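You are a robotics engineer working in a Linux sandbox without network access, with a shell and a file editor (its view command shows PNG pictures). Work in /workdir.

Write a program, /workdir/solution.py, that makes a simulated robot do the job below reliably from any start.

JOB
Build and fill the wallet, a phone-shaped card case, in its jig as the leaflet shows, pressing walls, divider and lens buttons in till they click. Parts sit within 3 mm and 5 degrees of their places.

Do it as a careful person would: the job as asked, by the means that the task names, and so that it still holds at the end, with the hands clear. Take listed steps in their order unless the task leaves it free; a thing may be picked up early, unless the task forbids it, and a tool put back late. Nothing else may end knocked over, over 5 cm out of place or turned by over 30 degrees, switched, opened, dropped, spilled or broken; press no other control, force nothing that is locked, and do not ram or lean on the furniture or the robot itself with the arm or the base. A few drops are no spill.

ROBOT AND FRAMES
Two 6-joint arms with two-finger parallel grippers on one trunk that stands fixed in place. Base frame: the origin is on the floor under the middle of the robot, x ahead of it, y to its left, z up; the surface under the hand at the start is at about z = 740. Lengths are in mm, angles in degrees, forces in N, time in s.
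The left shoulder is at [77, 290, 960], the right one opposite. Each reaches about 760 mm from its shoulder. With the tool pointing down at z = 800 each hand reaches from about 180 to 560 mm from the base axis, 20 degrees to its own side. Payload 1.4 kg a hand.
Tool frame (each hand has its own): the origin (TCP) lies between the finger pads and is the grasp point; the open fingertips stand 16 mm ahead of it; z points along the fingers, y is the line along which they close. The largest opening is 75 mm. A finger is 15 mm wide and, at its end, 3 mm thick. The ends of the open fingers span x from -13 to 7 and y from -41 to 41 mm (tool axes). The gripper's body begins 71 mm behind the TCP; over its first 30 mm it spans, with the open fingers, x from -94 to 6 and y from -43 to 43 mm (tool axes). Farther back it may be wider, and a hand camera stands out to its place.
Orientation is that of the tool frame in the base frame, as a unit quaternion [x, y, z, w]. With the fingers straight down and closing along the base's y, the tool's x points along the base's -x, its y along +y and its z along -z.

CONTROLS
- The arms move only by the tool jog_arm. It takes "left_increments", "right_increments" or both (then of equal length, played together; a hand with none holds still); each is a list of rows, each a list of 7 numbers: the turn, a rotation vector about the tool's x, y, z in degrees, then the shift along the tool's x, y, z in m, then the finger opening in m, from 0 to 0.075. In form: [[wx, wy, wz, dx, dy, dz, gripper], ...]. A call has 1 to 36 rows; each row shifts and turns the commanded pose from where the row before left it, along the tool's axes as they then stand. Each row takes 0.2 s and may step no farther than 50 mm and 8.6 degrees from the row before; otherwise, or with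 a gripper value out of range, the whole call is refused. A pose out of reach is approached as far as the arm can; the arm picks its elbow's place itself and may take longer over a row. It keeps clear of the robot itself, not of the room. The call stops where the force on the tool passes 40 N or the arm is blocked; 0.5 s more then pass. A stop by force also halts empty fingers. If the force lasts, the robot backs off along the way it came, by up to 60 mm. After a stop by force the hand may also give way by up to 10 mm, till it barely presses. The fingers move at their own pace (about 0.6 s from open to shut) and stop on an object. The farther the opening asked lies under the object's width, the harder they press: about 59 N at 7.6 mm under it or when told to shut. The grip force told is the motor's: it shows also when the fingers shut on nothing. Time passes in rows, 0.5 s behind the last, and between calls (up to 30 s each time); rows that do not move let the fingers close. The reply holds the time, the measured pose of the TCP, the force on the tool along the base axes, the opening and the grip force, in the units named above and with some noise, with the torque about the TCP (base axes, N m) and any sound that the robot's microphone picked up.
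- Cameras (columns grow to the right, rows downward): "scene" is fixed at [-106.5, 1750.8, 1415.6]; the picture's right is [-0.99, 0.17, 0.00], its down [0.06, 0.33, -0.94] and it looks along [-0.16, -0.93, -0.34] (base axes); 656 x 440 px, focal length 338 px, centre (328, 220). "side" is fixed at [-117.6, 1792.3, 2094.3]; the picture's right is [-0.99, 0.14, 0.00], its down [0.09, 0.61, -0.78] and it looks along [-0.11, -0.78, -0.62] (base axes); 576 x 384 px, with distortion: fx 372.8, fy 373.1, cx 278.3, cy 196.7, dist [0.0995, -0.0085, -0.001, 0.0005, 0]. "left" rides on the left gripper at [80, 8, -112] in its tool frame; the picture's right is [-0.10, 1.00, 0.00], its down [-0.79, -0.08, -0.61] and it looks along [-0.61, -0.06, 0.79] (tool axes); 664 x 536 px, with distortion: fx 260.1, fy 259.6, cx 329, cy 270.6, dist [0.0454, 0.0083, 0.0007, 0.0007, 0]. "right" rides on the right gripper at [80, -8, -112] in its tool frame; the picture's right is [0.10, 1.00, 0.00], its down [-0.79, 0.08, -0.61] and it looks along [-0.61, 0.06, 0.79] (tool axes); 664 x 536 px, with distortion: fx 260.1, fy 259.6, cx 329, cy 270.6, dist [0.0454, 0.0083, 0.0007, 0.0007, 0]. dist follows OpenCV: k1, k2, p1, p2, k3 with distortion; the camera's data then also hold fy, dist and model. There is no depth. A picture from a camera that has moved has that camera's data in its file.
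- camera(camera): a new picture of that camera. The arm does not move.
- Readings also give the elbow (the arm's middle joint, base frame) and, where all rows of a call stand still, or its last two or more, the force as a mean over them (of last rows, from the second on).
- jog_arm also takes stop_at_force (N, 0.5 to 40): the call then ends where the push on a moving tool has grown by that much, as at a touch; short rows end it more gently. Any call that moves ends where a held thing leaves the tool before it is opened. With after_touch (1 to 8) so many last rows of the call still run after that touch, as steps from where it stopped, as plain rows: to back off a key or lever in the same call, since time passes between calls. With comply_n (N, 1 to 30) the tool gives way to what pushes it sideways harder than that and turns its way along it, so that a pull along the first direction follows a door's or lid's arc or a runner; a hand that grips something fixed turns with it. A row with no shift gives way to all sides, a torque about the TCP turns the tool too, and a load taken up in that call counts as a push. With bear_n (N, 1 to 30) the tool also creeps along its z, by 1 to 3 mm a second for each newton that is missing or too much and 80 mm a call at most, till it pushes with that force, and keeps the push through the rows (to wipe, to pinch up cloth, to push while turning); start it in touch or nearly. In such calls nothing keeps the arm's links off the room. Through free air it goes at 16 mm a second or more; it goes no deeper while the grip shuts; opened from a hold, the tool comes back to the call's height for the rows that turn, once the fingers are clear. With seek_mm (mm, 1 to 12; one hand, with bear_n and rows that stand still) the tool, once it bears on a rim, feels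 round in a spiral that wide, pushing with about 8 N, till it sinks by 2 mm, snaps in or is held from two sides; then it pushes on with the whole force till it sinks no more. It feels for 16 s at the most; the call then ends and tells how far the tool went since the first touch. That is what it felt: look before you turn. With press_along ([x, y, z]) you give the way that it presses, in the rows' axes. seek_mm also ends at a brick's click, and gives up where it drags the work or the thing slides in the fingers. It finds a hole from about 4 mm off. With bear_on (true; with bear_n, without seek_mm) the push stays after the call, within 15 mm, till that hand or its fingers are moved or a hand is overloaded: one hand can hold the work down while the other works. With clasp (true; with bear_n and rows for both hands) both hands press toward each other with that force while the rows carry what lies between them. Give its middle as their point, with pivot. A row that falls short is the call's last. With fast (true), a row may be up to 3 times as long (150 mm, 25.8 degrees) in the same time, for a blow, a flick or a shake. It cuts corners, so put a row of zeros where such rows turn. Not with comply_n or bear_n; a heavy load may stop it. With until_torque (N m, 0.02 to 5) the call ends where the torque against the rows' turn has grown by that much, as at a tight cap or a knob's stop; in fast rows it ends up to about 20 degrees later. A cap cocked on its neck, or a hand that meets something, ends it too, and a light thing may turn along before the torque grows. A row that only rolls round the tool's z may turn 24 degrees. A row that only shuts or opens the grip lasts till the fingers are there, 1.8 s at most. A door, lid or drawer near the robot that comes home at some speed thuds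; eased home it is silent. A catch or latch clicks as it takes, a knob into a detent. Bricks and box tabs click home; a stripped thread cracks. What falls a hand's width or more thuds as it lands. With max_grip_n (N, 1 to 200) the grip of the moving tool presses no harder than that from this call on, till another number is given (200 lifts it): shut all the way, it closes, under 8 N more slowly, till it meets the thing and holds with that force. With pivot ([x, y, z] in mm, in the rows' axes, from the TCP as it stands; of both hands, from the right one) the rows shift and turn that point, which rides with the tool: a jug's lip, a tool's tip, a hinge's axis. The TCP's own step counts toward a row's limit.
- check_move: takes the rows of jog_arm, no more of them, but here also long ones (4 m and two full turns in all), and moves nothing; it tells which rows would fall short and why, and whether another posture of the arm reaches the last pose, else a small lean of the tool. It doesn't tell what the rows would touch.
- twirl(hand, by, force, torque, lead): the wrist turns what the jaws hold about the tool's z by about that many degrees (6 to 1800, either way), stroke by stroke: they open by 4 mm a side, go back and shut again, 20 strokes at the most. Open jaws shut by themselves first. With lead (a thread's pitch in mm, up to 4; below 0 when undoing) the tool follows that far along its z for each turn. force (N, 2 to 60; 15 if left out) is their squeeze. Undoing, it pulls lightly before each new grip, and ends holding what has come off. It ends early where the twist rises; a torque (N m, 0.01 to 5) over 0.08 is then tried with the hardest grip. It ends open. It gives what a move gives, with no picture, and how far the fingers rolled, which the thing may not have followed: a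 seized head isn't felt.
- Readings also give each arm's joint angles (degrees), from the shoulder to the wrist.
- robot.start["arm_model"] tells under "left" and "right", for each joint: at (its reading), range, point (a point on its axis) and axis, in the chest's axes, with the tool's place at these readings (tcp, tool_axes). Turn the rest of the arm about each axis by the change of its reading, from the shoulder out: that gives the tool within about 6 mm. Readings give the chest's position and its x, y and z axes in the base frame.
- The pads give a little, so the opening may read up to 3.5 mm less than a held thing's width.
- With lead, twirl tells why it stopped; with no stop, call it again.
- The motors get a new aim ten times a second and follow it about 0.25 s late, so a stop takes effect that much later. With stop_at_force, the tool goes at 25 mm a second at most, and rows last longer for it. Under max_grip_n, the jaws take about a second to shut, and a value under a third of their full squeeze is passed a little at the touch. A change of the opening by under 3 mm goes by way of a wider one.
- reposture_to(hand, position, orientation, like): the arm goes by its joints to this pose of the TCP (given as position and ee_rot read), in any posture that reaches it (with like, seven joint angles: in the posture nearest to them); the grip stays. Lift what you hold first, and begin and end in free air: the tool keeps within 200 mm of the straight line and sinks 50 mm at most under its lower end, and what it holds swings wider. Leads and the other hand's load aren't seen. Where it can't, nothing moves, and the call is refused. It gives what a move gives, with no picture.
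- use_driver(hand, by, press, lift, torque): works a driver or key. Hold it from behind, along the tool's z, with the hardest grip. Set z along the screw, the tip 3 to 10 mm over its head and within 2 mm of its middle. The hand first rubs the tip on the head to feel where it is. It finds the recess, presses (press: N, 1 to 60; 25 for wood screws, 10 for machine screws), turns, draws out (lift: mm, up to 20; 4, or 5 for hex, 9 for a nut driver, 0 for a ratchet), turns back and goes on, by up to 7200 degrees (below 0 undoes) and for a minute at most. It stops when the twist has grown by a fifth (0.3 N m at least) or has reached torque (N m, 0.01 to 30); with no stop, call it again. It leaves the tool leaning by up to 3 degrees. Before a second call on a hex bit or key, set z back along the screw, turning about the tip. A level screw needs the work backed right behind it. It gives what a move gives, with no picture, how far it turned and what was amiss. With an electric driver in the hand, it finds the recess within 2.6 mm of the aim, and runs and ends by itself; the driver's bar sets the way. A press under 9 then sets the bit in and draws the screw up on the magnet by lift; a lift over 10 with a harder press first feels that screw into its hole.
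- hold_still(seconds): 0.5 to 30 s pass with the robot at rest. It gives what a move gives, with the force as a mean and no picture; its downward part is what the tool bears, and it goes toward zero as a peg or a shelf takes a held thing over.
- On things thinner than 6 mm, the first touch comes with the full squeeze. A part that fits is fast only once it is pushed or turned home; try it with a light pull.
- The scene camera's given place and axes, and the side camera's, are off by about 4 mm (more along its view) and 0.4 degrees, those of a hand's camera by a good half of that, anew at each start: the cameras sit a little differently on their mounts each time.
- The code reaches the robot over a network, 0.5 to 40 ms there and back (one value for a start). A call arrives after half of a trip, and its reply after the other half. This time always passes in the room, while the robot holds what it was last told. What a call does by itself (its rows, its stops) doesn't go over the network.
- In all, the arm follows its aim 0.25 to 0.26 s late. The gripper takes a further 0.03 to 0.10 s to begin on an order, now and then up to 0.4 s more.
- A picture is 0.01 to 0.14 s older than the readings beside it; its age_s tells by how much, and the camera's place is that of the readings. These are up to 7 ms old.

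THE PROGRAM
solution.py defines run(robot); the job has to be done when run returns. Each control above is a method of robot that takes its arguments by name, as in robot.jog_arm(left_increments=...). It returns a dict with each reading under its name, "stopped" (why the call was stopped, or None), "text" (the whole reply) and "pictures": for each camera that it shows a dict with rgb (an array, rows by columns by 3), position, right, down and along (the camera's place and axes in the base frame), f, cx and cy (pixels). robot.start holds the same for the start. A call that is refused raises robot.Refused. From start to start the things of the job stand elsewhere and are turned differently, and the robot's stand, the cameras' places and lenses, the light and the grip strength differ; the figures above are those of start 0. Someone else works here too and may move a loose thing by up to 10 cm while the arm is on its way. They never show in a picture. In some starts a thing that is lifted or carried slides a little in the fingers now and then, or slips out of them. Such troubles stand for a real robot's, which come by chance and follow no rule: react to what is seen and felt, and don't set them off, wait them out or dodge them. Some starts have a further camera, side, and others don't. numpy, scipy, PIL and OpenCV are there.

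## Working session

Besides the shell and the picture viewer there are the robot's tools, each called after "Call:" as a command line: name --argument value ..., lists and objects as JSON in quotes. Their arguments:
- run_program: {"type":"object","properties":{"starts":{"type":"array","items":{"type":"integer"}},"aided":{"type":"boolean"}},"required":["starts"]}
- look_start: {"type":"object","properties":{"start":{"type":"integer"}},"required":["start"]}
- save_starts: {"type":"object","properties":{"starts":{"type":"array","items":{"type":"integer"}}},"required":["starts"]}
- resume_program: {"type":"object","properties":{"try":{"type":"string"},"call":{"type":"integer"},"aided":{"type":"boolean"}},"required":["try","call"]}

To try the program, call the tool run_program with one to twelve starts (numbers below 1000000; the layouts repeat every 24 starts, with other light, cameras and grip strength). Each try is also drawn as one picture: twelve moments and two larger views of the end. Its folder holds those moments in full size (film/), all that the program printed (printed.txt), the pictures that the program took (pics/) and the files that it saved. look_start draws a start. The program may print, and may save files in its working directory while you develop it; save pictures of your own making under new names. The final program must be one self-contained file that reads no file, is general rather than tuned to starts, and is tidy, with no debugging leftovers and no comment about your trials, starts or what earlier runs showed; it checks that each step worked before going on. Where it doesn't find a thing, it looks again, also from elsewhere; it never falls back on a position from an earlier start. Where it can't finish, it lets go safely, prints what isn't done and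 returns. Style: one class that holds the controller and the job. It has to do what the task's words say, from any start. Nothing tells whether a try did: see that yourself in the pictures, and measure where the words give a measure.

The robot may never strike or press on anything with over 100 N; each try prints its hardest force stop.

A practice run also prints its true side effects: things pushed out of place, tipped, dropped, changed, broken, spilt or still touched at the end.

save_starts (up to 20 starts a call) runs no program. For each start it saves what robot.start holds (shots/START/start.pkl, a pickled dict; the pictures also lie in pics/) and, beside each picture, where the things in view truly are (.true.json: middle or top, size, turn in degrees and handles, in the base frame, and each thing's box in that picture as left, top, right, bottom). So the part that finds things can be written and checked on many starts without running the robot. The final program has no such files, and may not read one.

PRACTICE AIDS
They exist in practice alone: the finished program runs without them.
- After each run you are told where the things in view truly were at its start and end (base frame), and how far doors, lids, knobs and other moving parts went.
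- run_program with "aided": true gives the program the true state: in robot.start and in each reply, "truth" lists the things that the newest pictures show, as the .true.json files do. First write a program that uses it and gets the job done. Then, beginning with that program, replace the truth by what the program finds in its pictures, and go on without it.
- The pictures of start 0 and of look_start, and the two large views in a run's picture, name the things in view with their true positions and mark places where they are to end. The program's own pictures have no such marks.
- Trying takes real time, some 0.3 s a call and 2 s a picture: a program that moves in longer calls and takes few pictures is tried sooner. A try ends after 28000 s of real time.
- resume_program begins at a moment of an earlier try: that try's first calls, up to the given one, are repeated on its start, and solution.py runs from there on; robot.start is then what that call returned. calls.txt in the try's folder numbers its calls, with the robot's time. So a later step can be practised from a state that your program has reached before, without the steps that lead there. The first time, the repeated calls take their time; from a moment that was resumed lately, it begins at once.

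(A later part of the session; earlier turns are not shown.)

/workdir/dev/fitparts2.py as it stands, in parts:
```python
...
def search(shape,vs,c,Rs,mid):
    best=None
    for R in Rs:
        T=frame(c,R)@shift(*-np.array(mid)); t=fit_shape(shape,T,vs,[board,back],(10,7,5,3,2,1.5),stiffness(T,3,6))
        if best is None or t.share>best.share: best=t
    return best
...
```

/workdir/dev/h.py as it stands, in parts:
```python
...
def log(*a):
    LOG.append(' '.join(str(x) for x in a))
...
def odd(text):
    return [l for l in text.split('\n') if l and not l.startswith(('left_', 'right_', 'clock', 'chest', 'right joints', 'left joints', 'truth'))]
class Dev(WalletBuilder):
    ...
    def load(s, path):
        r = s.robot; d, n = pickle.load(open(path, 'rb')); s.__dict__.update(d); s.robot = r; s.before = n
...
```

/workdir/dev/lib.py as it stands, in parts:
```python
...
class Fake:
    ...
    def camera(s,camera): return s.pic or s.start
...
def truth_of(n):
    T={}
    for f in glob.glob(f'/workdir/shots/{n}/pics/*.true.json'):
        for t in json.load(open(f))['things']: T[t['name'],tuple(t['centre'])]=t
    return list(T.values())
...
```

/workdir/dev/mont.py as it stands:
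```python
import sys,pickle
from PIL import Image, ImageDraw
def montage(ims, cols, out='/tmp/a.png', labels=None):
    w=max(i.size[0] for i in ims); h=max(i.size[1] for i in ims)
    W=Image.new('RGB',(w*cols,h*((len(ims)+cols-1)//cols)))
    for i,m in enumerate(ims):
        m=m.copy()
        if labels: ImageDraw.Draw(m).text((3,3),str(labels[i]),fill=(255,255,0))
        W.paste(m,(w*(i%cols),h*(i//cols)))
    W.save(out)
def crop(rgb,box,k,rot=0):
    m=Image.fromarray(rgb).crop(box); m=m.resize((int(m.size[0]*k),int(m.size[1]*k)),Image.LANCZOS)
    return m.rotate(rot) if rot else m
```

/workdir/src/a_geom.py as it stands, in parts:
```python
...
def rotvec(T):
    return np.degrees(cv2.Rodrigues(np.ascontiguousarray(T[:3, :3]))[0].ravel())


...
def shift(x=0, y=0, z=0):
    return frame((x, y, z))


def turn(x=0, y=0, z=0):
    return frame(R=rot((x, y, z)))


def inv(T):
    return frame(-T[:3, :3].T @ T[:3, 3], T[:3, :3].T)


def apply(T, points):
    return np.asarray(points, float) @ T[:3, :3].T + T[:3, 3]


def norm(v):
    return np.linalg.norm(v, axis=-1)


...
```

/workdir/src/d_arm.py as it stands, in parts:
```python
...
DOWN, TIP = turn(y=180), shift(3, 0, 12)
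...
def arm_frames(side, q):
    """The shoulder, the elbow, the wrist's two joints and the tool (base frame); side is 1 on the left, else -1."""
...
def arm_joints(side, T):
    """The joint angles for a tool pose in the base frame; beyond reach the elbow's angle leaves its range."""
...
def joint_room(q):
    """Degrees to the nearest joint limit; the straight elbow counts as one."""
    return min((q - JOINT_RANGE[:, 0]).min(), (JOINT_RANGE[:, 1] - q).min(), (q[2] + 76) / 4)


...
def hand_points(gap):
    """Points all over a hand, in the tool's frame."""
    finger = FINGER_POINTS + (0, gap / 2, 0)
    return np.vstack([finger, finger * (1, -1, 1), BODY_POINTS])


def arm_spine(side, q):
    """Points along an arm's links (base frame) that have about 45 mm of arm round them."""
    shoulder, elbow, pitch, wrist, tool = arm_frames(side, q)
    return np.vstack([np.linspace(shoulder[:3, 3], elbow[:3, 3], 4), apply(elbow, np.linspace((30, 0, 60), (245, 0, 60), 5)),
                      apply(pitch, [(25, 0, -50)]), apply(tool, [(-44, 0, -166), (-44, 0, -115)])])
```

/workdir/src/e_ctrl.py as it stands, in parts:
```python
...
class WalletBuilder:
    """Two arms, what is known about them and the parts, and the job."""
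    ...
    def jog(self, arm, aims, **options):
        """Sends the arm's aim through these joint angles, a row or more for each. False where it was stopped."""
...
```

```bash
cd /workdir && cat dev/h.py dev/e8.py dev/lib.py dev/mk.sh dev/fits.py dev/sheet.py
```

```text
# ================================================================ dev harness
import pickle, time, os, sys, traceback
np.set_printoptions(suppress=True, linewidth=200, precision=2)
LOG = []; FITS = 'fits'
def log(*a):
    LOG.append(' '.join(str(x) for x in a))
class Proxy:
    def __init__(s, robot):
        s.r = robot; s.start = robot.start; s.Refused = robot.Refused; s.calls = []; s.truth = robot.start.get('truth')
    def __getattr__(s, name):
        def call(**kw):
            t = time.time(); r = getattr(s.r, name)(**kw)
            if r.get('truth'): s.truth = r['truth']
            s.calls.append((name, kw, {k: ({c: {a: b for a, b in p.items() if a != 'rgb'} for c, p in v.items()} if k == 'pictures' else v) for k, v in r.items()}, time.time() - t))
            return r
        return call
def odd(text):
    return [l for l in text.split('\n') if l and not l.startswith(('left_', 'right_', 'clock', 'chest', 'right joints', 'left joints', 'truth'))]
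class Dev(WalletBuilder):
    def n(s): return len(s.robot.calls)
    def jog(s, arm, aims, **o):
        ok = super().jog(arm, aims, **o)
        log(s.n(), 'jog', arm.name[0], len(aims), o or '', 'tip', (s.tool(arm) @ TIP)[:3, 3], 'F', arm.force, 'gap', arm.gap, s.reply[arm.name + '_finger_force'], s.reply['stopped'] or '', *odd(s.reply['text']))
        return ok
    def locate(s, arm, view):
        g = s.tool(arm); super().locate(arm, view)
        log(s.n(), 'look', arm.name[0], 'trust %.2f' % view.trust, 'innov', offset(s.tool(arm) @ TIP, g @ TIP))
    def settle(s, arm, pose, within, point=TIP[:3, 3], **k):
        n = s.n(); ok = super().settle(arm, pose, within, point, **k)
        log('   settle', ok, s.n() - n, offset(s.tool(arm) @ shift(*point), pose @ shift(*point)))
        return ok
    def refit(s, part, views, *a, **k):
        f = super().refit(part, views, *a, **k)
        log('   refit', part.name, 'share %.2f n %d' % (f.share, f.count), 'moved', offset(f.pose, part.pose), 'to seat', offset(f.pose, part.seat))
        s.draw(views[-1], [f], part.name, part)
        return f
    def draw(s, view, fits, name, part=None):
        k = 3; c = project(view, apply(fits[0].pose, (fits[0].shape.lo + fits[0].shape.hi) / 2))
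        pts = project(view, apply(fits[0].pose, fits[0].shape.points)); w = int(np.clip(np.abs(pts - c).max() + 15, 45, 200)); k = 170 / w
        M = np.array([[k, 0, -(c[0] - w) * k], [0, k, -(c[1] - .8 * w) * k]])
        im = cv2.warpAffine(((view.rgb / 255.) ** .8 * 255).astype(np.uint8), M, (340, 272), flags=cv2.INTER_CUBIC)
        for f in fits:
            e = visible_edges(view, f, [t for t in s.things() if t is not part])
            for p in project(view, apply(f.pose, e.points)) @ M[:, :2].T + M[:, 2]:
                cv2.circle(im, (int(p[0] * 8), int(p[1] * 8)), 5, (255, 0, 0), -1, cv2.LINE_AA, 3)
        cv2.putText(im, '%d %s %.2f' % (s.n(), name, fits[0].share), (3, 14), 0, .45, (255, 255, 0))
        os.makedirs(FITS, exist_ok=True); cv2.imwrite('%s/%04d_%d.jpg' % (FITS, s.n(), len(LOG)), im[..., ::-1], [1, 93])
    def keep(s, name):
        r = s.robot; s.robot = None
        pickle.dump((s.__dict__, len(r.calls) + getattr(s, 'before', 0)), open(name + '.pkl', 'wb')); s.robot = r
        log('KEEP', name, len(r.calls) + getattr(s, 'before', 0))
    def load(s, path):
        r = s.robot; d, n = pickle.load(open(path, 'rb')); s.__dict__.update(d); s.robot = r; s.before = n
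    def true(s, name):
        out = []
        for t in s.robot.truth:
            if name in t['name']: out.append(t)
        return out
def run(robot):
    p = Proxy(robot); t0 = time.time()
    try:
        experiment(p)
    except Exception:
        log(traceback.format_exc()); print(traceback.format_exc()[-900:])
    open('log.txt', 'w').write('\n'.join(LOG) + '\n')
    pickle.dump(({k: ({c: {a: b for a, b in q.items() if a != 'rgb'} for c, q in v.items()} if k == 'pictures' else v) for k, v in p.start.items()}, p.calls), open('calls.pkl', 'wb'))
    print('calls', len(p.calls), 'real %.0f s' % (time.time() - t0), 'in calls %.0f s' % sum(c[3] for c in p.calls))
def startup(w):
    L, R = w.arms
    for a in w.arms:
        a.opening = 0; w.travel(a, inv(w.board_pose()) @ shift(300, 200 * a.side, 980) @ DOWN)
    w.find_board(R); w.look(L)
    for a in w.arms:
        w.rest(w.other(a)); log('calib', w.calibrate(a), offset(a.mount, a.given_mount))
FINE = np.array((.35, .35, .7, 1, 1, .5))
def take(w, part, mm=(3, 3, .2), deg=(.3, .3, 4), grip=20):
    o = w.plan(part, [part.seat]); a = o.arm; w.rest(w.other(a))
    log('PLAN', part.name, a.name, o.width, o.opening, round(o.cost, 1), 'hold', rotvec(o.hold), w.joints(a, o.pick), w.joints(a, o.goal @ inv(o.hold)))
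    a.opening = o.opening; w.travel(a, shift(z=15) @ o.pick)
    part.landmark = False; v = w.look(a); part.pose = w.refit(part, [v], mm, deg).pose
    pick = part.pose @ inv(o.hold)
    w.glide(a, pick, 5); w.look(a); w.settle(a, pick, np.array((1, 1, .6, 1.5, 1.5, 1.5)))
    w.set_opening(a, 0, max_grip_n=grip)
    v = w.look(a); part.pose = w.refit(part, [v], (2, 2, .2), (.5, .5, 3)).pose
    a.held, a.hold = part, inv(w.tool(a)) @ part.pose; log('   hold vs plan', offset(a.hold, o.hold))
    return a
def inhand(w, a):
    part = a.held; part.pose = w.tool(a) @ a.hold; v = w.look(a); part.pose = w.tool(a) @ a.hold
    part.pose = w.refit(part, [v], (1, 1, .3), (1, 1, 1)).pose; a.hold = inv(w.tool(a)) @ part.pose
def check(w, a, part):
    a.held = None; w.glide(a, shift(z=20) @ w.tool(a)); v = w.look(a); part.pose = part.seat
    part.pose = w.refit(part, [v], (2, 2, 1), (3, 3, 3)).pose; log('TRUE', w.true(part.name.split()[0]))
def experiment(robot):
    w = Dev(robot); startup(w); w.keep('k0')
    for part, h in zip(w.parts[:4], (3.6, 2.3, 2.7, 2.7)):
        a = take(w, part); w.glide(a, shift(z=20) @ w.tool(a)); inhand(w, a)
        w.travel(a, shift(z=10) @ part.seat @ inv(a.hold)); inhand(w, a)
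        w.glide(a, shift(z=h + .5) @ part.seat @ inv(a.hold), 4)
        for i in range(2):
            inhand(w, a); w.settle(a, shift(z=h) @ part.seat @ inv(a.hold), FINE, a.hold[:3, 3])
        inhand(w, a); w.keep('k_' + part.name.split()[0])
        if part.kind == 'insert':
            aim = a.aim
            for f in (2, 4, 7):
                w.jog(a, [aim + w.push(a, f, a.hold[:3, 3])] * 2); inhand(w, a)
            w.jog(a, [aim])
        w.set_opening(a, a.gap + 6); check(w, a, part)
import glob,pickle,json,time,os
for f in sorted(glob.glob('/workdir/src/*.py')): exec(compile(open(f).read(),f,'exec'))
exec(open('/workdir/dev/mont.py').read())
np.set_printoptions(suppress=True,linewidth=200,precision=2)
def overlay(view,things,others,k=2,c=None,w=100,gam=.7):
    im=np.array(Image.fromarray(np.clip((view.rgb/255.)**gam*255,0,255).astype(np.uint8)).resize([int(x*k) for x in view.size],Image.LANCZOS))
    for i,t in enumerate(things):
        e=visible_edges(view,t,others)
        for p in (project(view,apply(t.pose,e.points))+.5)*k-.5:
            cv2.circle(im,(int(round(p[0]*8)),int(round(p[1]*8))),5,[(255,0,0),(0,255,0),(0,255,255)][i%3],-1,cv2.LINE_AA,3)
    im=Image.fromarray(im)
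    return im if c is None else im.crop([int(k*x) for x in (c[0]-w,c[1]-w*.75,c[0]+w,c[1]+w*.75)])
class Fake:
    def __init__(s,start): s.start=start; s.pic=None
    def camera(s,camera): return s.pic or s.start
def start_of(n): return pickle.load(open(f'/workdir/shots/{n}/start.pkl','rb'))
def truth_of(n):
    T={}
    for f in glob.glob(f'/workdir/shots/{n}/pics/*.true.json'):
        for t in json.load(open(f))['things']: T[t['name'],tuple(t['centre'])]=t
    return list(T.values())
def load_run(run):
    d=glob.glob(f'/workdir/runs/{run}*')[0]
    S,C=pickle.load(open(d+'/calls.pkl','rb'))
    fs=[f for f in sorted(glob.glob(d+'/pics/*.png'),key=lambda f:int(os.path.basename(f).split('_')[0])) if not os.path.basename(f).startswith('000')]
    class Lazy(dict):
        def __missing__(s,k): return np.array(Image.open(s['file']).convert('RGB'))
    for c in S.get('pictures',{}): S['pictures'][c]=Lazy(S['pictures'][c],file=f'{d}/pics/000_{c}.png')
    cams=[c for c in C if c[0]=='camera']
    for c,f in zip(cams,fs[-len(cams):]):
        h=c[1]['camera']; c[2]['pictures'][h]=Lazy(c[2]['pictures'][h],file=f)
    return d,S,C
class Replay:
    class Refused(Exception): pass
    def __init__(s,run): s.dir,s.start,s.C=load_run(run); s.i=0; s.stop=10**9
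    def __getattr__(s,name):
        def call(**kw):
            if s.i>=min(s.stop,len(s.C)): raise StopIteration
            c=s.C[s.i]; s.i+=1
            assert c[0]==name,(s.i,c[0],name)
            return c[2]
        return call
#!/bin/bash
# usage: dev/mk.sh [experiment.py]
cd /workdir
if [ -n "$1" ]; then cat src/*.py dev/h.py "$@" > solution.py; else cat src/*.py > solution.py; fi
python3 -m py_compile solution.py && wc -l solution.py
import sys,glob,os
exec(open('/workdir/dev/mont.py').read())
d=sys.argv[1] if sys.argv[1].startswith('/') else glob.glob(f'/workdir/runs/{sys.argv[1]}*')[0]+'/fits'
fs=sorted(glob.glob(d+'/*.jpg'),key=lambda f:[int(x) for x in os.path.basename(f)[:-4].split('_')])
if len(sys.argv)>2:
    keep=set()
    for t in sys.argv[2].split(','):
        a=[int(x) for x in t.split('-')]; keep|=set(range(a[0],a[-1]+1))
    fs=[f for f in fs if int(os.path.basename(f)[:4]) in keep]
montage([Image.open(f) for f in fs[:16]],min(4,len(fs))); print(len(fs))
import sys
exec(open('/workdir/dev/lib.py').read())
d,S,C=load_run(sys.argv[1]); ids=[int(i) for i in sys.argv[2].split(',')]; box=eval(sys.argv[3]) if len(sys.argv)>3 else (210,130,450,330); k=float(sys.argv[4]) if len(sys.argv)>4 else 1.8
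ims=[crop(((list(C[i-1][2]['pictures'].values())[0]['rgb']/255.)**.8*255).astype(np.uint8),box,k) for i in ids]
montage(ims,max(1,min(len(ims),int(1400//ims[0].size[0]))),labels=ids)
```

```bash
cd /workdir && cat runs/010_start3/log.txt | cut -c1-230 | tail -70; ls runs/010_start3 runs/010_start3/pics | head -60
```

```text
calib 0.9705882352941176 [-3.63  1.69 -0.01 -0.05 -0.06 -0.04]
KEEP k0 14
PLAN insert right 36.1 47.1 5.7 hold [ 123.4  -123.4    -8.09] [ 35.25  56.47 -22.79 -39.27   6.57  54.5 ] [ 31.15  37.98  13.36 -58.95  -3.41 -31.02]
15 jog r 19  tip [ -0.24  87.72 781.63] F [ 0.  -0.1  0.7] gap 47.3 0.0 
16 look r trust 0.80 innov [ 0.95 -1.35 -1.46 -0.37 -0.35  0.15]
   refit insert share 0.87 n 316 moved [ 0.18 -0.01  0.04  0.03 -0.15  0.09] to seat [-53.82  83.99   5.24  -0.1   -0.14  90.09]
17 jog r 5  tip [ -0.69  86.04 764.58] F [0.2 0.7 0.4] gap 47.3 0.0 
18 look r trust 0.79 innov [ 1.6   1.12 -0.14 -0.09  0.09 -0.18]
19 jog r 6  tip [  1.87  82.64 760.22] F [0.5 0.4 0. ] gap 47.3 0.2 
20 jog r 6  tip [  2.4   80.52 758.57] F [-0.8 -1.2 -0.1] gap 47.3 0.1 
21 jog r 6  tip [  0.26  83.74 761.95] F [0.9 0.4 0. ] gap 47.3 0.1 
   settle True 3 [ 0.09 -0.24 -0.57 -0.37  0.08  0.01]
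22 jog r 1 {'max_grip_n': 20} tip [  1.14  82.67 761.71] F [ 0.1 -0.9  1.1] gap 35.8 18.2 
23 look r trust 0.80 innov [ 0.23 -0.56  0.04 -0.12 -0.06 -0.01]
   refit insert share 0.84 n 253 moved [ 0.29 -2.13  0.06 -0.14 -0.17 -0.11] to seat [-53.53  81.86   5.3   -0.34  -0.15  89.98]
   hold vs plan [-0.5  -0.07 -0.74  0.41 -0.17  0.18]
24 jog r 3  tip [  2.74  81.61 779.81] F [-0.3 -0.3 -1.7] gap 35.8 18.4 
25 look r trust 0.79 innov [-0.22 -0.97 -1.41 -0.15 -0.08  0.05]
   refit insert share 0.84 n 256 moved [ 0.1  -0.02  0.08 -0.21 -0.18  0.04] to seat [-52.26  80.23  22.42  -0.92  -0.03  90.  ]
26 jog r 20  tip [ 52.19   2.7  770.52] F [-0.3  0.4  1.4] gap 35.8 18.1 
27 look r trust 0.79 innov [ 0.66 -0.2  -0.4   0.13 -0.08 -0.04]
   refit insert share 0.78 n 241 moved [-0.01 -0.05 -0.01 -0.02  0.08 -0.06] to seat [-1.41  2.73 14.04  0.51  0.33 -0.27]
28 jog r 4  tip [ 54.32   0.49 761.51] F [ 1.2 -0.1  1. ] gap 35.8 18.0 
29 look r trust 0.81 innov [-0.02  0.13 -0.1  -0.02  0.02  0.07]
   refit insert share 0.73 n 221 moved [-0.02 -0.04  0.03 -0.06  0.05 -0.02] to seat [ 0.07  0.94  5.45 -0.   -0.02 -0.  ]
30 jog r 6  tip [ 54.51  -0.75 759.12] F [-1.3 -0.3  1.6] gap 35.8 18.4 
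31 jog r 6  tip [ 53.68  -0.12 761.21] F [-0.2 -1.7  0.6] gap 35.8 18.6 
32 jog r 6  tip [ 53.28  -0.86 760.39] F [-1.  -0.5  0.2] gap 35.8 18.8 
33 jog r 6  tip [ 54.84  -1.13 759.3 ] F [-1.7 -1.6  0.4] gap 35.8 18.5 
34 jog r 6  tip [ 54.46  -0.19 759.23] F [-0.9 -0.7 -0.1] gap 35.8 18.5 
35 jog r 6  tip [ 52.7    2.2  759.97] F [-1.   0.1  1.5] gap 35.8 18.6 
   settle False 6 [-1.31  2.47 -0.02  0.61  0.27  0.22]
36 look r trust 0.81 innov [-0.36 -0.23  0.11 -0.   -0.03  0.05]
   refit insert share 0.79 n 249 moved [ 0.   -0.07  0.08 -0.06  0.05  0.09] to seat [-1.52  2.27  3.94  0.6   0.3   0.38]
37 jog r 6  tip [ 53.41   0.82 759.21] F [ 0.6 -0.8  0.8] gap 35.8 18.5 
38 jog r 6  tip [ 54.58   1.22 761.  ] F [0.2 0.8 0.4] gap 35.8 19.0 
39 jog r 6  tip [ 54.18  -0.97 761.05] F [-0.4 -0.5  0.4] gap 35.8 18.5 
40 jog r 6  tip [ 53.5   -0.33 759.44] F [-1.1 -1.3  0.9] gap 35.8 18.4 
41 jog r 6  tip [ 53.08  -0.13 759.07] F [-1.1  0.3  1.3] gap 35.8 18.3 
42 jog r 6  tip [ 53.8   -0.38 759.45] F [0.  0.1 0.2] gap 35.8 18.3 
   settle True 6 [-0.19 -0.24 -0.45 -0.08  0.12  0.07]
43 look r trust 0.80 innov [-0.66 -0.29 -0.08 -0.    0.06  0.08]
   refit insert share 0.82 n 258 moved [-0.02 -0.2   0.14 -0.15  0.04  0.  ] to seat [-1.01 -0.61  3.39 -0.2   0.26  0.25]
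KEEP k_insert 43
44 jog r 2  tip [ 53.36  -1.51 758.88] F [0.7 0.3 2.5] gap 35.8 18.1 
45 look r trust 0.78 innov [ 0.11  0.18  0.09  0.01  0.04 -0.02]
   refit insert share 0.80 n 253 moved [ 0.07  0.28 -0.16 -0.08 -0.14 -0.16] to seat [-0.74 -1.    3.   -0.4   0.    0.09]
46 jog r 2  tip [ 53.77  -1.45 758.69] F [-1.1 -0.2  4.3] gap 35.8 19.0 
47 look r trust 0.79 innov [-0.12  0.07  0.17  0.02  0.03  0.01]
   refit insert share 0.81 n 254 moved [-0.15  0.17 -0.09  0.15 -0.03  0.02] to seat [-0.68 -0.85  2.7  -0.27 -0.05  0.1 ]
48 jog r 2  tip [ 53.5   -1.86 758.25] F [-0.9  0.3  5.8] gap 35.8 18.2 
49 look r trust 0.78 innov [-0.06  0.09  0.15  0.02  0.03 -0.03]
   refit insert share 0.80 n 252 moved [ 0.02  0.14 -0.04  0.09  0.03 -0.03] to seat [-0.67 -0.78  2.47 -0.17 -0.03  0.13]
50 jog r 1  tip [ 52.84  -1.66 759.7 ] F [-1.9 -0.1  0.6] gap 35.8 18.4 
51 jog r 1  tip [ 55.19  -1.94 760.11] F [-1.6 -0.4  0.5] gap 41.7 0.1 
52 jog r 3  tip [ 56.19  -2.63 781.14] F [-1.  -0.6 -0.6] gap 41.7 0.0 
53 look r trust 0.73 innov [ 0.72  0.05  0.03 -0.04 -0.06 -0.08]
   refit insert share 0.67 n 224 moved [ 0.69 -0.86  0.62 -0.98  0.12  0.02] to seat [ 0.69 -0.86  0.62 -0.98  0.12  0.02]
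TRUE [{'name': 'sim pocket insert', 'centre': [375.0, -100.0, 754.0], 'size': [36.0, 58.0, 6.0], 'yaw': -90.0, 'tilt': 0, 'foot_top_z': [751.0, 757.0]}]
Traceback (most recent call last):
  File "solution.py", line 982, in run
    experiment(p)
    ~~~~~~~~~~^^^
  File "solution.py", line 1016, in experiment
    a = take(w, part); w.glide(a, shift(z=20) @ w.tool(a)); inhand(w, a)
  File "solution.py", line 997, in take
    o = w.plan(part, [part.seat]); a = o.arm; w.rest(w.other(a))
                                       ^^^^^
AttributeError: 'NoneType' object has no attribute 'arm'

runs/010_start3:
calls.pkl
calls.txt
film
film.png
k0.pkl
k_insert.pkl
log.txt
pics
printed.txt
solution.py

runs/010_start3/pics:
000_left.json
000_left.png
000_right.json
000_right.png
000_scene.json
000_scene.png
000_side.json
000_side.png
004_right.json
004_right.png
005_left.json
005_left.png
009_left.json
009_left.png
011_left.json
011_left.png
015_right.json
015_right.png
018_right.json
018_right.png
020_right.json
020_right.png
023_right.json
023_right.png
029_right.json
029_right.png
031_right.json
031_right.png
034_right.json
034_right.png
036_right.json
036_right.png
045_right.json
045_right.png
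054_right.json
054_right.png
056_right.json
056_right.png
058_right.json
058_right.png
060_right.json
060_right.png
065_right.json
065_right.png
```

View /workdir/start0/pics/000_right.png

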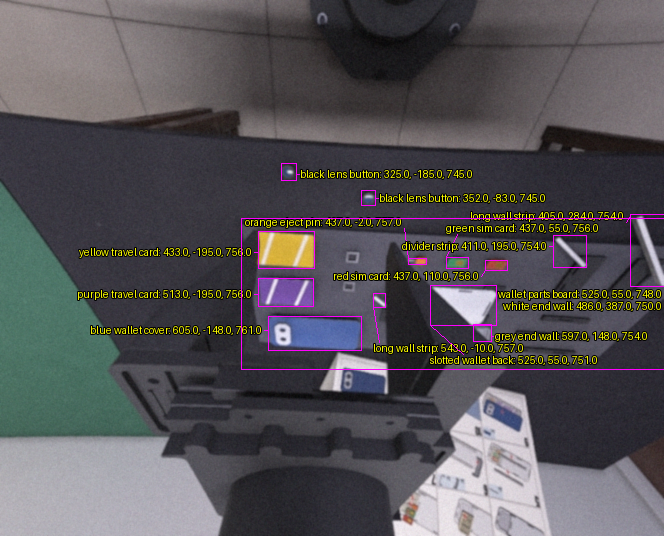

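```bash
cd /workdir && cat dev/e9.py; python3 - <<'E'
exec(open('/workdir/dev/lib.py').read())
for t in truth_of(3): print({k:v for k,v in t.items() if k not in('box',)})
E
```

```text
def experiment(robot):
    w = WalletBuilder(robot); L, R = w.arms; R.opening = 0
    q0 = arm_joints(-1, shift(450, -100, 830) @ turn(y=-15) @ DOWN)
    w.jog(R, [R.q + (q0 - R.q) * i / 6 for i in range(1, 7)])
    out = []; rng = np.random.default_rng(0); F = FRICTION; way = np.array([1, 1, 1, -1, 1, 1.]); wr = np.array([0, 0, 0, 1, 1, 1.])
    def go(tag, qs): w.jog(R, qs); out.append((tag, qs[-1], R.q))
    for tag, seq in (('step1.2', lambda q: [q - way * (2 * F + 1.2)] * 2 + [q] * 2), ('step.6', lambda q: [q - way * (2 * F + .6)] * 2 + [q] * 2),
                     ('run3', lambda q: [q - way * (2 * F + 3), q - way * (2 * F + 3), q - way * 2, q - way, q, q]),
                     ('dither', lambda q: [q + way * (F + .25) * a * (-1) ** (i // 2) for i, a in enumerate(np.linspace(1.4, .5, 8))] + [q])):
        for k in range(9): go(tag, seq(q0 + rng.normal(size=6) * .3))
    for k in range(9):
        q = R.aim * (1 - wr) + wr * (q0 + rng.normal(size=6) * .3); go('wrist', [q - way * wr * (2 * F + 1)] * 2 + [q] * 2)
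    pickle.dump(out, open('out.pkl', 'wb'))
{'name': 'sim pocket insert', 'centre': [459.0, -45.0, 759.0], 'size': [36.0, 58.0, 6.0], 'yaw': 0.0, 'tilt': 0, 'foot_top_z': [756.0, 762.0]}
{'name': 'red sim card', 'centre': [287.0, 10.0, 756.0], 'size': [25.0, 15.0, 1.0], 'yaw': -90.0, 'tilt': 0, 'foot_top_z': [756.0, 757.0]}
{'name': 'green sim card', 'centre': [287.0, -45.0, 756.0], 'size': [25.0, 15.0, 1.0], 'yaw': -90.0, 'tilt': 0, 'foot_top_z': [756.0, 757.0]}
{'name': 'orange eject pin', 'centre': [287.0, -103.0, 757.0], 'size': [26.0, 10.0, 2.0], 'yaw': -90.0, 'tilt': 0, 'foot_top_z': [756.0, 758.0]}
{'name': 'yellow travel card', 'centre': [283.0, -295.0, 756.0], 'size': [86.0, 54.0, 1.0], 'yaw': -90.0, 'tilt': 0, 'foot_top_z': [756.0, 757.0]}
{'name': 'purple travel card', 'centre': [363.0, -295.0, 756.0], 'size': [86.0, 54.0, 1.0], 'yaw': -90.0, 'tilt': 0, 'foot_top_z': [756.0, 757.0]}
{'name': 'blue wallet cover', 'centre': [455.0, -248.0, 761.0], 'size': [162.0, 76.0, 10.0], 'yaw': -90.0, 'tilt': 0, 'foot_top_z': [756.0, 766.0]}
{'name': 'long wall strip', 'centre': [229.0, 49.0, 751.0], 'size': [109.0, 4.0, 10.0], 'yaw': -175.0, 'tilt': 8, 'foot_top_z': [738.0, 764.0]}
{'name': 'long wall strip', 'centre': [407.0, 278.0, 751.0], 'size': [109.0, 4.0, 10.0], 'yaw': -54.0, 'tilt': 8, 'foot_top_z': [738.0, 764.0]}
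{'name': 'white end wall', 'centre': [465.0, 31.0, 753.0], 'size': [24.0, 73.0, 10.0], 'yaw': -130.0, 'tilt': 6, 'foot_top_z': [747.0, 760.0]}
{'name': 'grey end wall', 'centre': [229.0, -92.0, 748.0], 'size': [24.0, 73.0, 10.0], 'yaw': -51.0, 'tilt': 10, 'foot_top_z': [737.0, 759.0]}
{'name': 'divider strip', 'centre': [479.0, 261.0, 753.0], 'size': [4.0, 63.0, 8.0], 'yaw': 159.0, 'tilt': 0, 'foot_top_z': [749.0, 757.0]}
{'name': 'black lens button', 'centre': [217.0, -207.0, 745.0], 'size': [17.0, 17.0, 11.0], 'yaw': 160.0, 'tilt': 0, 'foot_top_z': [740.0, 751.0]}
{'name': 'black lens button', 'centre': [347.0, -410.0, 745.0], 'size': [17.0, 17.0, 11.0], 'yaw': -74.0, 'tilt': 0, 'foot_top_z': [740.0, 751.0]}
{'name': 'slotted wallet back', 'centre': [375.0, -45.0, 751.0], 'size': [162.0, 76.0, 4.0], 'yaw': -90.0, 'tilt': 0, 'foot_top_z': [749.0, 753.0]}
{'name': 'wallet parts board', 'centre': [375.0, -45.0, 748.0], 'size': [620.0, 250.0, 16.0], 'yaw': -90.0, 'tilt': 0, 'foot_top_z': [740.0, 756.0]}
```

```bash
cd /workdir && cat > dev/e10.py <<'E'
def row(A, B, g=.02):
    d = inv(A) @ B; return [[*rotvec(d), *(d[:3, 3] / 1000), g]]
def experiment(robot):
    w = WalletBuilder(robot); L, R = w.arms; out = []
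    def go(a, T):
        q = arm_joints(a.side, T); n = int(np.abs(q - a.aim).max() / 7) + 1
        ok = w.jog(a, [a.aim + (q - a.aim) * i / n for i in range(1, n + 1)]); log(a.name, ok, q, a.q, a.force, odd(w.reply['text'])); return ok
    L.opening = R.opening = 20
    go(L, shift(250, 340, 960) @ DOWN); go(R, shift(400, -200, 900) @ DOWN)
    A = arm_frames(-1, R.aim)[-1]; rng = np.random.default_rng(1); n = 0
    while n < 170:
        T = shift(rng.uniform(150, 400), rng.uniform(-250, 160), rng.choice((760, 760, 800, 900))) @ turn(z=rng.uniform(-120, 150)) @ turn(y=-rng.uniform(-30, 45)) @ DOWN
        q = arm_joints(-1, T)
        if joint_room(q) < 3: continue
        pts = np.vstack([arm_spine(-1, q)[4:], apply(T, hand_points(20))]); d = norm(pts[:, :2]).min()
        if d > 230: continue
        n += 1; r = robot.check_move(right_increments=row(A, T)); out.append((T, q, r['text']))
    pickle.dump(out, open('out.pkl', 'wb'))
    for s in (120, 60, 30, 15, 0):
        go(L, shift(415, 0, 850) @ turn(x=-45) @ DOWN @ shift(z=-s) @ inv(TIP)); go(R, shift(385, 0, 850) @ turn(x=45) @ DOWN @ shift(z=-s) @ inv(TIP))
    robot.camera(camera='left'); robot.camera(camera='right')
E
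dev/mk.sh dev/e10.py
```

```text
1019 solution.py
```

Call:
run_program --starts '[3]' --aided true

```text
start 3: the program ran to its end; ended at 16 s after 184 calls; force stops 0; side effects: none; picture: runs/012_start3/film.png
truly, at the start (base frame, mm): sim pocket insert middle [459.0, -45.0, 759.0], turned 0.0 degrees; red sim card middle [287.0, 10.0, 756.0], turned -90.0 degrees; green sim card middle [287.0, -45.0, 756.0], turned -90.0 degrees; orange eject pin middle [287.0, -103.0, 757.0], turned -90.0 degrees; yellow travel card middle [283.0, -295.0, 756.0], turned -90.0 degrees; purple travel card middle [363.0, -295.0, 756.0], turned -90.0 degrees; blue wallet cover middle [455.0, -248.0, 761.0], turned -90.0 degrees; long wall strip middle [229.0, 49.0, 751.0], turned -175.0 degrees; long wall strip middle [407.0, 278.0, 751.0], turned -54.0 degrees; white end wall middle [465.0, 31.0, 753.0], turned -130.0 degrees; grey end wall middle [229.0, -92.0, 748.0], turned -51.0 degrees; divider strip middle [479.0, 261.0, 753.0], turned 159.0 degrees; black lens button middle [217.0, -207.0, 745.0], turned 160.0 degrees; black lens button middle [347.0, -410.0, 745.0], turned -74.0 degrees; slotted wallet back middle [375.0, -45.0, 751.0], turned -90.0 degrees; wallet parts board middle [375.0, -45.0, 748.0], turned -90.0 degrees
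truly, at the end (base frame, mm): sim pocket insert middle [459.0, -45.0, 759.0], turned 0.0 degrees; red sim card middle [287.0, 10.0, 756.0], turned -90.0 degrees; yellow travel card middle [283.0, -295.0, 756.0], turned -90.0 degrees; purple travel card middle [363.0, -295.0, 756.0], turned -90.0 degrees; blue wallet cover middle [455.0, -248.0, 761.0], turned -90.0 degrees; long wall strip middle [229.0, 49.0, 751.0], turned -175.0 degrees; long wall strip middle [407.0, 278.0, 751.0], turned -54.0 degrees; white end wall middle [465.0, 31.0, 753.0], turned -130.0 degrees; grey end wall middle [229.0, -92.0, 748.0], turned -51.0 degrees; divider strip middle [479.0, 261.0, 753.0], turned 159.0 degrees; black lens button middle [347.0, -410.0, 745.0], turned -74.0 degrees; slotted wallet back middle [375.0, -45.0, 751.0], turned -90.0 degrees; wallet parts board middle [375.0, -45.0, 748.0], turned -90.0 degrees; wallet leaflet middle [671.0, -105.0, 873.0], turned -97.0 degrees
calls 184 real 24 s in calls 23 s
```

```bash
cd /workdir && cut -c1-250 runs/012_start3/log.txt; python3 - <<'E'
exec(open('/workdir/dev/lib.py').read())
O=pickle.load(open('runs/012_start3/out.pkl','rb'))
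import collections,re
print(collections.Counter(re.sub(r'[-\d.]+','#',t)[:170] for T,q,t in O).most_common(6))
E
```

```text
left True [  9.7   -7.38  26.04 -18.65  -0.    -9.7 ] [  9.06  -7.09  25.66 -18.36   0.67  -8.99] [ 3.5 -0.4  1.6] []
right True [ 14.6   29.38  -4.25 -25.13  -0.   -14.6 ] [ 14.54  28.38  -3.01 -25.59  -0.18 -14.3 ] [-3.4 -1.6 -0.6] []
left True [-12.49  29.56  -2.89 -38.88 -43.66  17.4 ] [-12.5   29.1   -3.31 -38.01 -43.    17.  ] [1.3 0.6 0.9] []
right True [ 13.47  23.05   6.8  -42.96  43.45 -18.71] [ 13.54  23.89   6.26 -42.63  42.79 -18.4 ] [-0.6  0.9 -0.9] []
left True [-18.11  33.5    1.4  -52.17 -42.23  24.83] [-18.02  33.15   0.34 -51.4  -42.69  24.7 ] [0.6 0.4 1.7] []
right True [ 19.47  27.52  10.94 -56.89  41.81 -26.56] [ 19.39  27.6    9.71 -56.1   42.2  -26.2 ] [-0.4  0.   1.3] []
left True [-20.8   36.29   2.26 -58.1  -41.38  28.25] [-20.7   36.05   1.28 -57.34 -41.88  28.1 ] [1.7 0.  1.3] []
right True [ 22.32  30.6   11.76 -63.16  40.85 -30.14] [ 22.1   30.58  10.79 -62.4   41.31 -29.6 ] [-0.5 -0.3  0.2] []
left True [-22.11  37.87   2.37 -60.86 -40.93  29.88] [-22.01  37.49   1.51 -60.09 -41.41  29.7 ] [-1.1  0.8  0.5] []
right True [ 23.7   32.33  11.86 -66.09  40.35 -31.83] [ 23.46  32.42  10.88 -65.22  40.81 -31.3 ] [-1.2 -1.7  1. ] []
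left True [-23.4   39.56   2.27 -63.49 -40.46  31.46] [-23.23  38.84   1.76 -62.84 -40.89  31.3 ] [-0.4  0.4  0.9] []
right True [ 25.06  34.16  11.75 -68.87  39.83 -33.47] [ 24.79  33.96  10.92 -67.97  40.32 -32.9 ] [0.  0.  1.3] []
[('every row is in reach', 106), ("right hand would fall short: row # (row #: the arm would meet the robot's body; short by # mm and # degrees; no clear posture reaches the last pose from here; it does wit", 39), ("right hand would fall short: row # (row #: the arm would meet the robot's body; short by # mm and # degrees; no clear posture reaches the last pose from here)", 25)]
```

View /workdir/runs/012_start3/film.png

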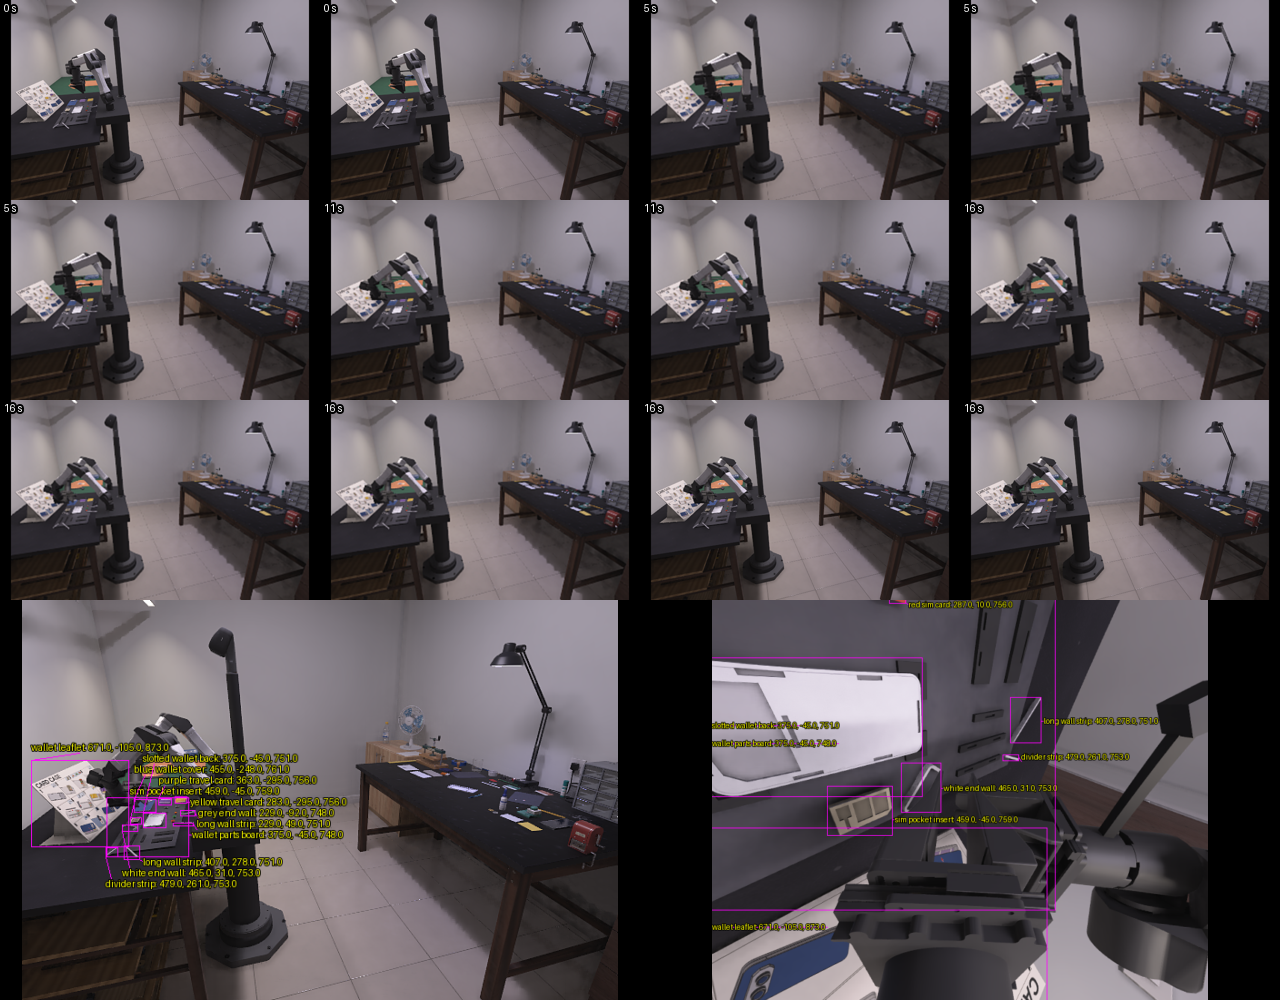

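```bash
cd /workdir && python3 - <<'E'
exec(open('/workdir/dev/lib.py').read())
O=pickle.load(open('runs/012_start3/out.pkl','rb'))
bad=np.array(['body' in t for T,q,t in O])
import re
def dbox(p,lo,hi): return norm(np.maximum(np.maximum(np.array(lo)-p,p-np.array(hi)),0))
best=[]
for bx,by,z0,z1 in itertools.product((0,30,60,90,120),(0,100,200,300,380),(0,800,870,920),(960,1000,2000)):
  for r in (0,20,45):
    f=np.array([min(dbox(apply(T,hand_points(20)),(-50,-by,z0),(bx,by,z1)).min(),dbox(arm_spine(-1,q)[-4:],(-50,-by,z0),(bx,by,z1)).min()-r) for T,q,t in O])
    th=np.sort(f); e=[((f<x)!=bad).sum() for x in th]; i=np.argmin(e); best.append((e[i],round(th[i]),bx,by,z0,z1,r))
print(sorted(best)[:8])
for T,q,t in O[:40]:
    if 'body' in t: print(T[:3,3].round(),q.round(),re.search(r'short by ([^;]*)',t).group(1))
E
```

```text
[(np.int64(28), 11, 120, 300, 0, 960, 0), (np.int64(28), 11, 120, 300, 0, 960, 20), (np.int64(28), 11, 120, 300, 0, 960, 45), (np.int64(28), 11, 120, 300, 800, 960, 0), (np.int64(28), 11, 120, 300, 800, 960, 20), (np.int64(28), 11, 120, 300, 800, 960, 45), (np.int64(28), 11, 120, 380, 0, 960, 0), (np.int64(28), 11, 120, 380, 0, 960, 20)]
[256.  89. 760.] [ 62.  49.  -4. -48. -11. -71.] 31.0 mm and 1.0 degrees
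[ 201. -142.  760.] [ 41.  12.  59. -72.  -6. -86.] 10.0 mm and 2.0 degrees
[255.  23. 800.] [ 62.  21.  39. -90. -13. -20.] 32.0 mm and 6.0 degrees
[ 177. -167.  760.] [ 30.  13.  63. -73.   6. -65.] 7.0 mm and 1.0 degrees
[208.  95. 800.] [ 81.  45.  -2. -38. -43. -97.] 84.0 mm and 11.0 degrees
[154. -48. 760.] [ 82.  29.  37. -62.  -7.  60.] 93.0 mm and 42.0 degrees
[157. -67. 800.] [ 61.  11.  46. -59.  -6. -81.] 32.0 mm and 2.0 degrees
[ 182. -159.  760.] [ 62.   6.  70. -83. -29. -76.] 67.0 mm and 9.0 degrees
[ 158. -173.  760.] [ 45.  28.  45. -56.   4. -11.] 19.0 mm and 3.0 degrees
[198. -30. 760.] [ 77.  24.  48. -85. -40. -71.] 103.0 mm and 14.0 degrees
[ 156. -202.  800.] [ 17.  14.  56. -52.  14. -37.] 26.0 mm and 3.0 degrees
[ 170. -161.  760.] [ 44.   9.  64. -76.  -4. -52.] 11.0 mm and 0.0 degrees
[173. 145. 760.] [ 77.  73. -50. -18.  -1.   7.] 49.0 mm and 9.0 degrees
[183. -91. 760.] [ 67.  22.  46. -69.   1.  49.] 45.0 mm and 19.0 degrees
[158.  81. 760.] [  72.   29.   42. -109.   13.   16.] 75.0 mm and 18.0 degrees
[ 203. -193.  800.] [ 76.  12.  63. -64. -28.  67.] 53.0 mm and 34.0 degrees
[ 170. -139.  800.] [ 62. -17.  77. -88. -13. -23.] 51.0 mm and 9.0 degrees
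[ 199. -150.  760.] [ 44.  14.  57. -76.  -2. -23.] 9.0 mm and 1.0 degrees
```

```bash
cd /workdir && python3 - <<'E'
exec(open('/workdir/dev/lib.py').read())
O=pickle.load(open('runs/012_start3/out.pkl','rb'))
bad=np.array(['body' in t for T,q,t in O])
import re
short=np.array([float(re.search(r'short by ([\d.]*)',t).group(1)) if 'body' in t else 0 for T,q,t in O])
def pts(T,q):
    s=arm_spine(-1,q)
    return np.vstack([s[[2,3,5,6,7,8,9,10,11]],apply(T,[(0,0,0),(-20,0,-70),(-80,0,-80),(70,0,-112),(0,40,-70),(0,-40,-70)])])
P=np.array([pts(T,q) for T,q,t in O])
names='up2 elbow f1 f2 f3 pitch motor wrist w2 tcp body back cam sideA sideB'.split()
def sep(f,m=None):
    th=np.sort(f); e=[((f<x)!=bad).sum() for x in th]; i=np.argmin(e); return int(e[i]),int(th[i])
for i,n in enumerate(names): print(n,'x',sep(P[:,i,0]),'r',sep(norm(P[:,i,:2])),end=' | ')
print()
print('yaw',sep(-np.array([q[0] for T,q,t in O])),'elbow',sep(-np.array([q[2] for T,q,t in O])))
from scipy.optimize import differential_evolution as de
def marg(x):
    r=x[:15]; out=[]
    for b in (x[15:19],x[19:23]):
        d=np.maximum(np.maximum(np.array([-99,-b[1],b[2]])-P,P-np.array([b[0],b[1],b[3]])),0); out.append(norm(d)-r)
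    return np.minimum(*out).min(1)
def loss(x):
    m=marg(x); return np.log1p(np.exp(np.clip(np.where(bad,m,-m)/4,-30,30))).sum()+.002*x[:15].sum()
r=de(loss,[(0,100)]*15+[(0,200),(200,450),(700,950),(850,1100),(0,200),(0,200),(0,800),(800,1500)],maxiter=400,popsize=6,seed=1,tol=1e-4)
print(dict(zip(names,r.x[:15].round())),r.x[15:].round(),((marg(r.x)<0)!=bad).sum())
m=marg(r.x); print(np.c_[m,short][bad][:25].T.round())
E
```

```text
up2 x (48, 113) r (55, 187) | elbow x (48, 133) r (55, 147) | f1 x (44, 157) r (49, 207) | f2 x (42, 176) r (48, 194) | f3 x (36, 201) r (47, 205) | pitch x (32, 219) r (44, 223) | motor x (35, 221) r (43, 235) | wrist x (32, 230) r (46, 214) | w2 x (34, 228) r (48, 239) | tcp x (37, 208) r (55, 209) | body x (33, 214) r (51, 240) | back x (49, 210) r (58, 187) | cam x (38, 141) r (52, 170) | sideA x (42, 173) r (51, 205) | sideB x (39, 202) r (52, 206) | 
yaw (52, -64) elbow (44, -36)
{'up2': np.float64(49.0), 'elbow': np.float64(0.0), 'f1': np.float64(0.0), 'f2': np.float64(0.0), 'f3': np.float64(82.0), 'pitch': np.float64(0.0), 'motor': np.float64(0.0), 'wrist': np.float64(0.0), 'w2': np.float64(0.0), 'tcp': np.float64(17.0), 'body': np.float64(51.0), 'back': np.float64(46.0), 'cam': np.float64(33.0), 'sideA': np.float64(10.0), 'sideB': np.float64(28.0)} [   0.  307.  950. 1100.  158.  200.  427.  839.] 3
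[[-14. -19. -16. -23. -33. -51. -17. -44. -17. -43. -16. -27. -33. -43. -50. -46. -20.  -8. -27. -15. -34.  -4. -19. -33. -17.]
 [ 31.  10.  32.   7.  84.  93.  32.  67.  19. 103.  26.  11.  49.  45.  75.  53.  51.   9.  72.  15.  28.  21.  39.  59.  27.]]
```

```bash
cd /workdir && python3 - <<'E'
exec(open('/workdir/dev/lib.py').read())
O=pickle.load(open('runs/012_start3/out.pkl','rb'))
bad=np.array(['body' in t for T,q,t in O])
import re
short=np.array([float(re.search(r'short by ([\d.]*)',t).group(1)) if 'body' in t else 0 for T,q,t in O])
Q=np.array([q for T,q,t in O]); H=np.array([apply(T,hand_points(20)) for T,q,t in O]); S=np.array([arm_spine(-1,q) for T,q,t in O])
res=[]
for bz,by,ym in itertools.product((800,820,840,860,880,900,950),(100,150,200,250,400),(70,75,80,85,90,100)):
  for bx in range(60,190,10):
    f=norm(np.maximum(np.dstack([H[...,0]-bx,np.abs(H[...,1])-by,H[...,2]-bz]),0)).min(1)-1000*(Q[:,0]>ym)
    th=np.sort(f); e=[((f<x)!=bad).sum() for x in th]; i=np.argmin(e); res.append((int(e[i]),round(th[i]),bx,by,bz,ym))
print(sorted(res)[:10])
e,th,bx,by,bz,ym=min(res)
f=norm(np.maximum(np.dstack([H[...,0]-bx,np.abs(H[...,1])-by,H[...,2]-bz]),0)).min(1)
for i in np.flatnonzero(((f<th)|(Q[:,0]>ym))!=bad): print(bad[i],round(f[i]),short[i],O[i][0][:3,3].round(),Q[i].round())
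E
```

```text
[(4, 10, 150, 250, 840, 90), (4, 10, 150, 250, 840, 100), (4, 10, 150, 400, 840, 90), (4, 10, 150, 400, 840, 100), (4, 14, 140, 250, 840, 90), (4, 14, 140, 250, 840, 100), (4, 14, 140, 400, 840, 90), (4, 14, 140, 400, 840, 100), (5, 10, 150, 250, 840, 85), (5, 10, 150, 400, 840, 85)]
True 21 21.0 [216.  43. 760.] [ 60.  36.  20. -61.  27.  79.]
True 44 81.0 [ 159. -208.  900.] [ 57. -57.  66. -37. -19. -31.]
False 0 0.0 [232. -36. 760.] [  54.   19.   63. -121.    8.    9.]
True 44 29.0 [ 173. -221.  900.] [ 34. -37.  57. -36.   5.  17.]
```

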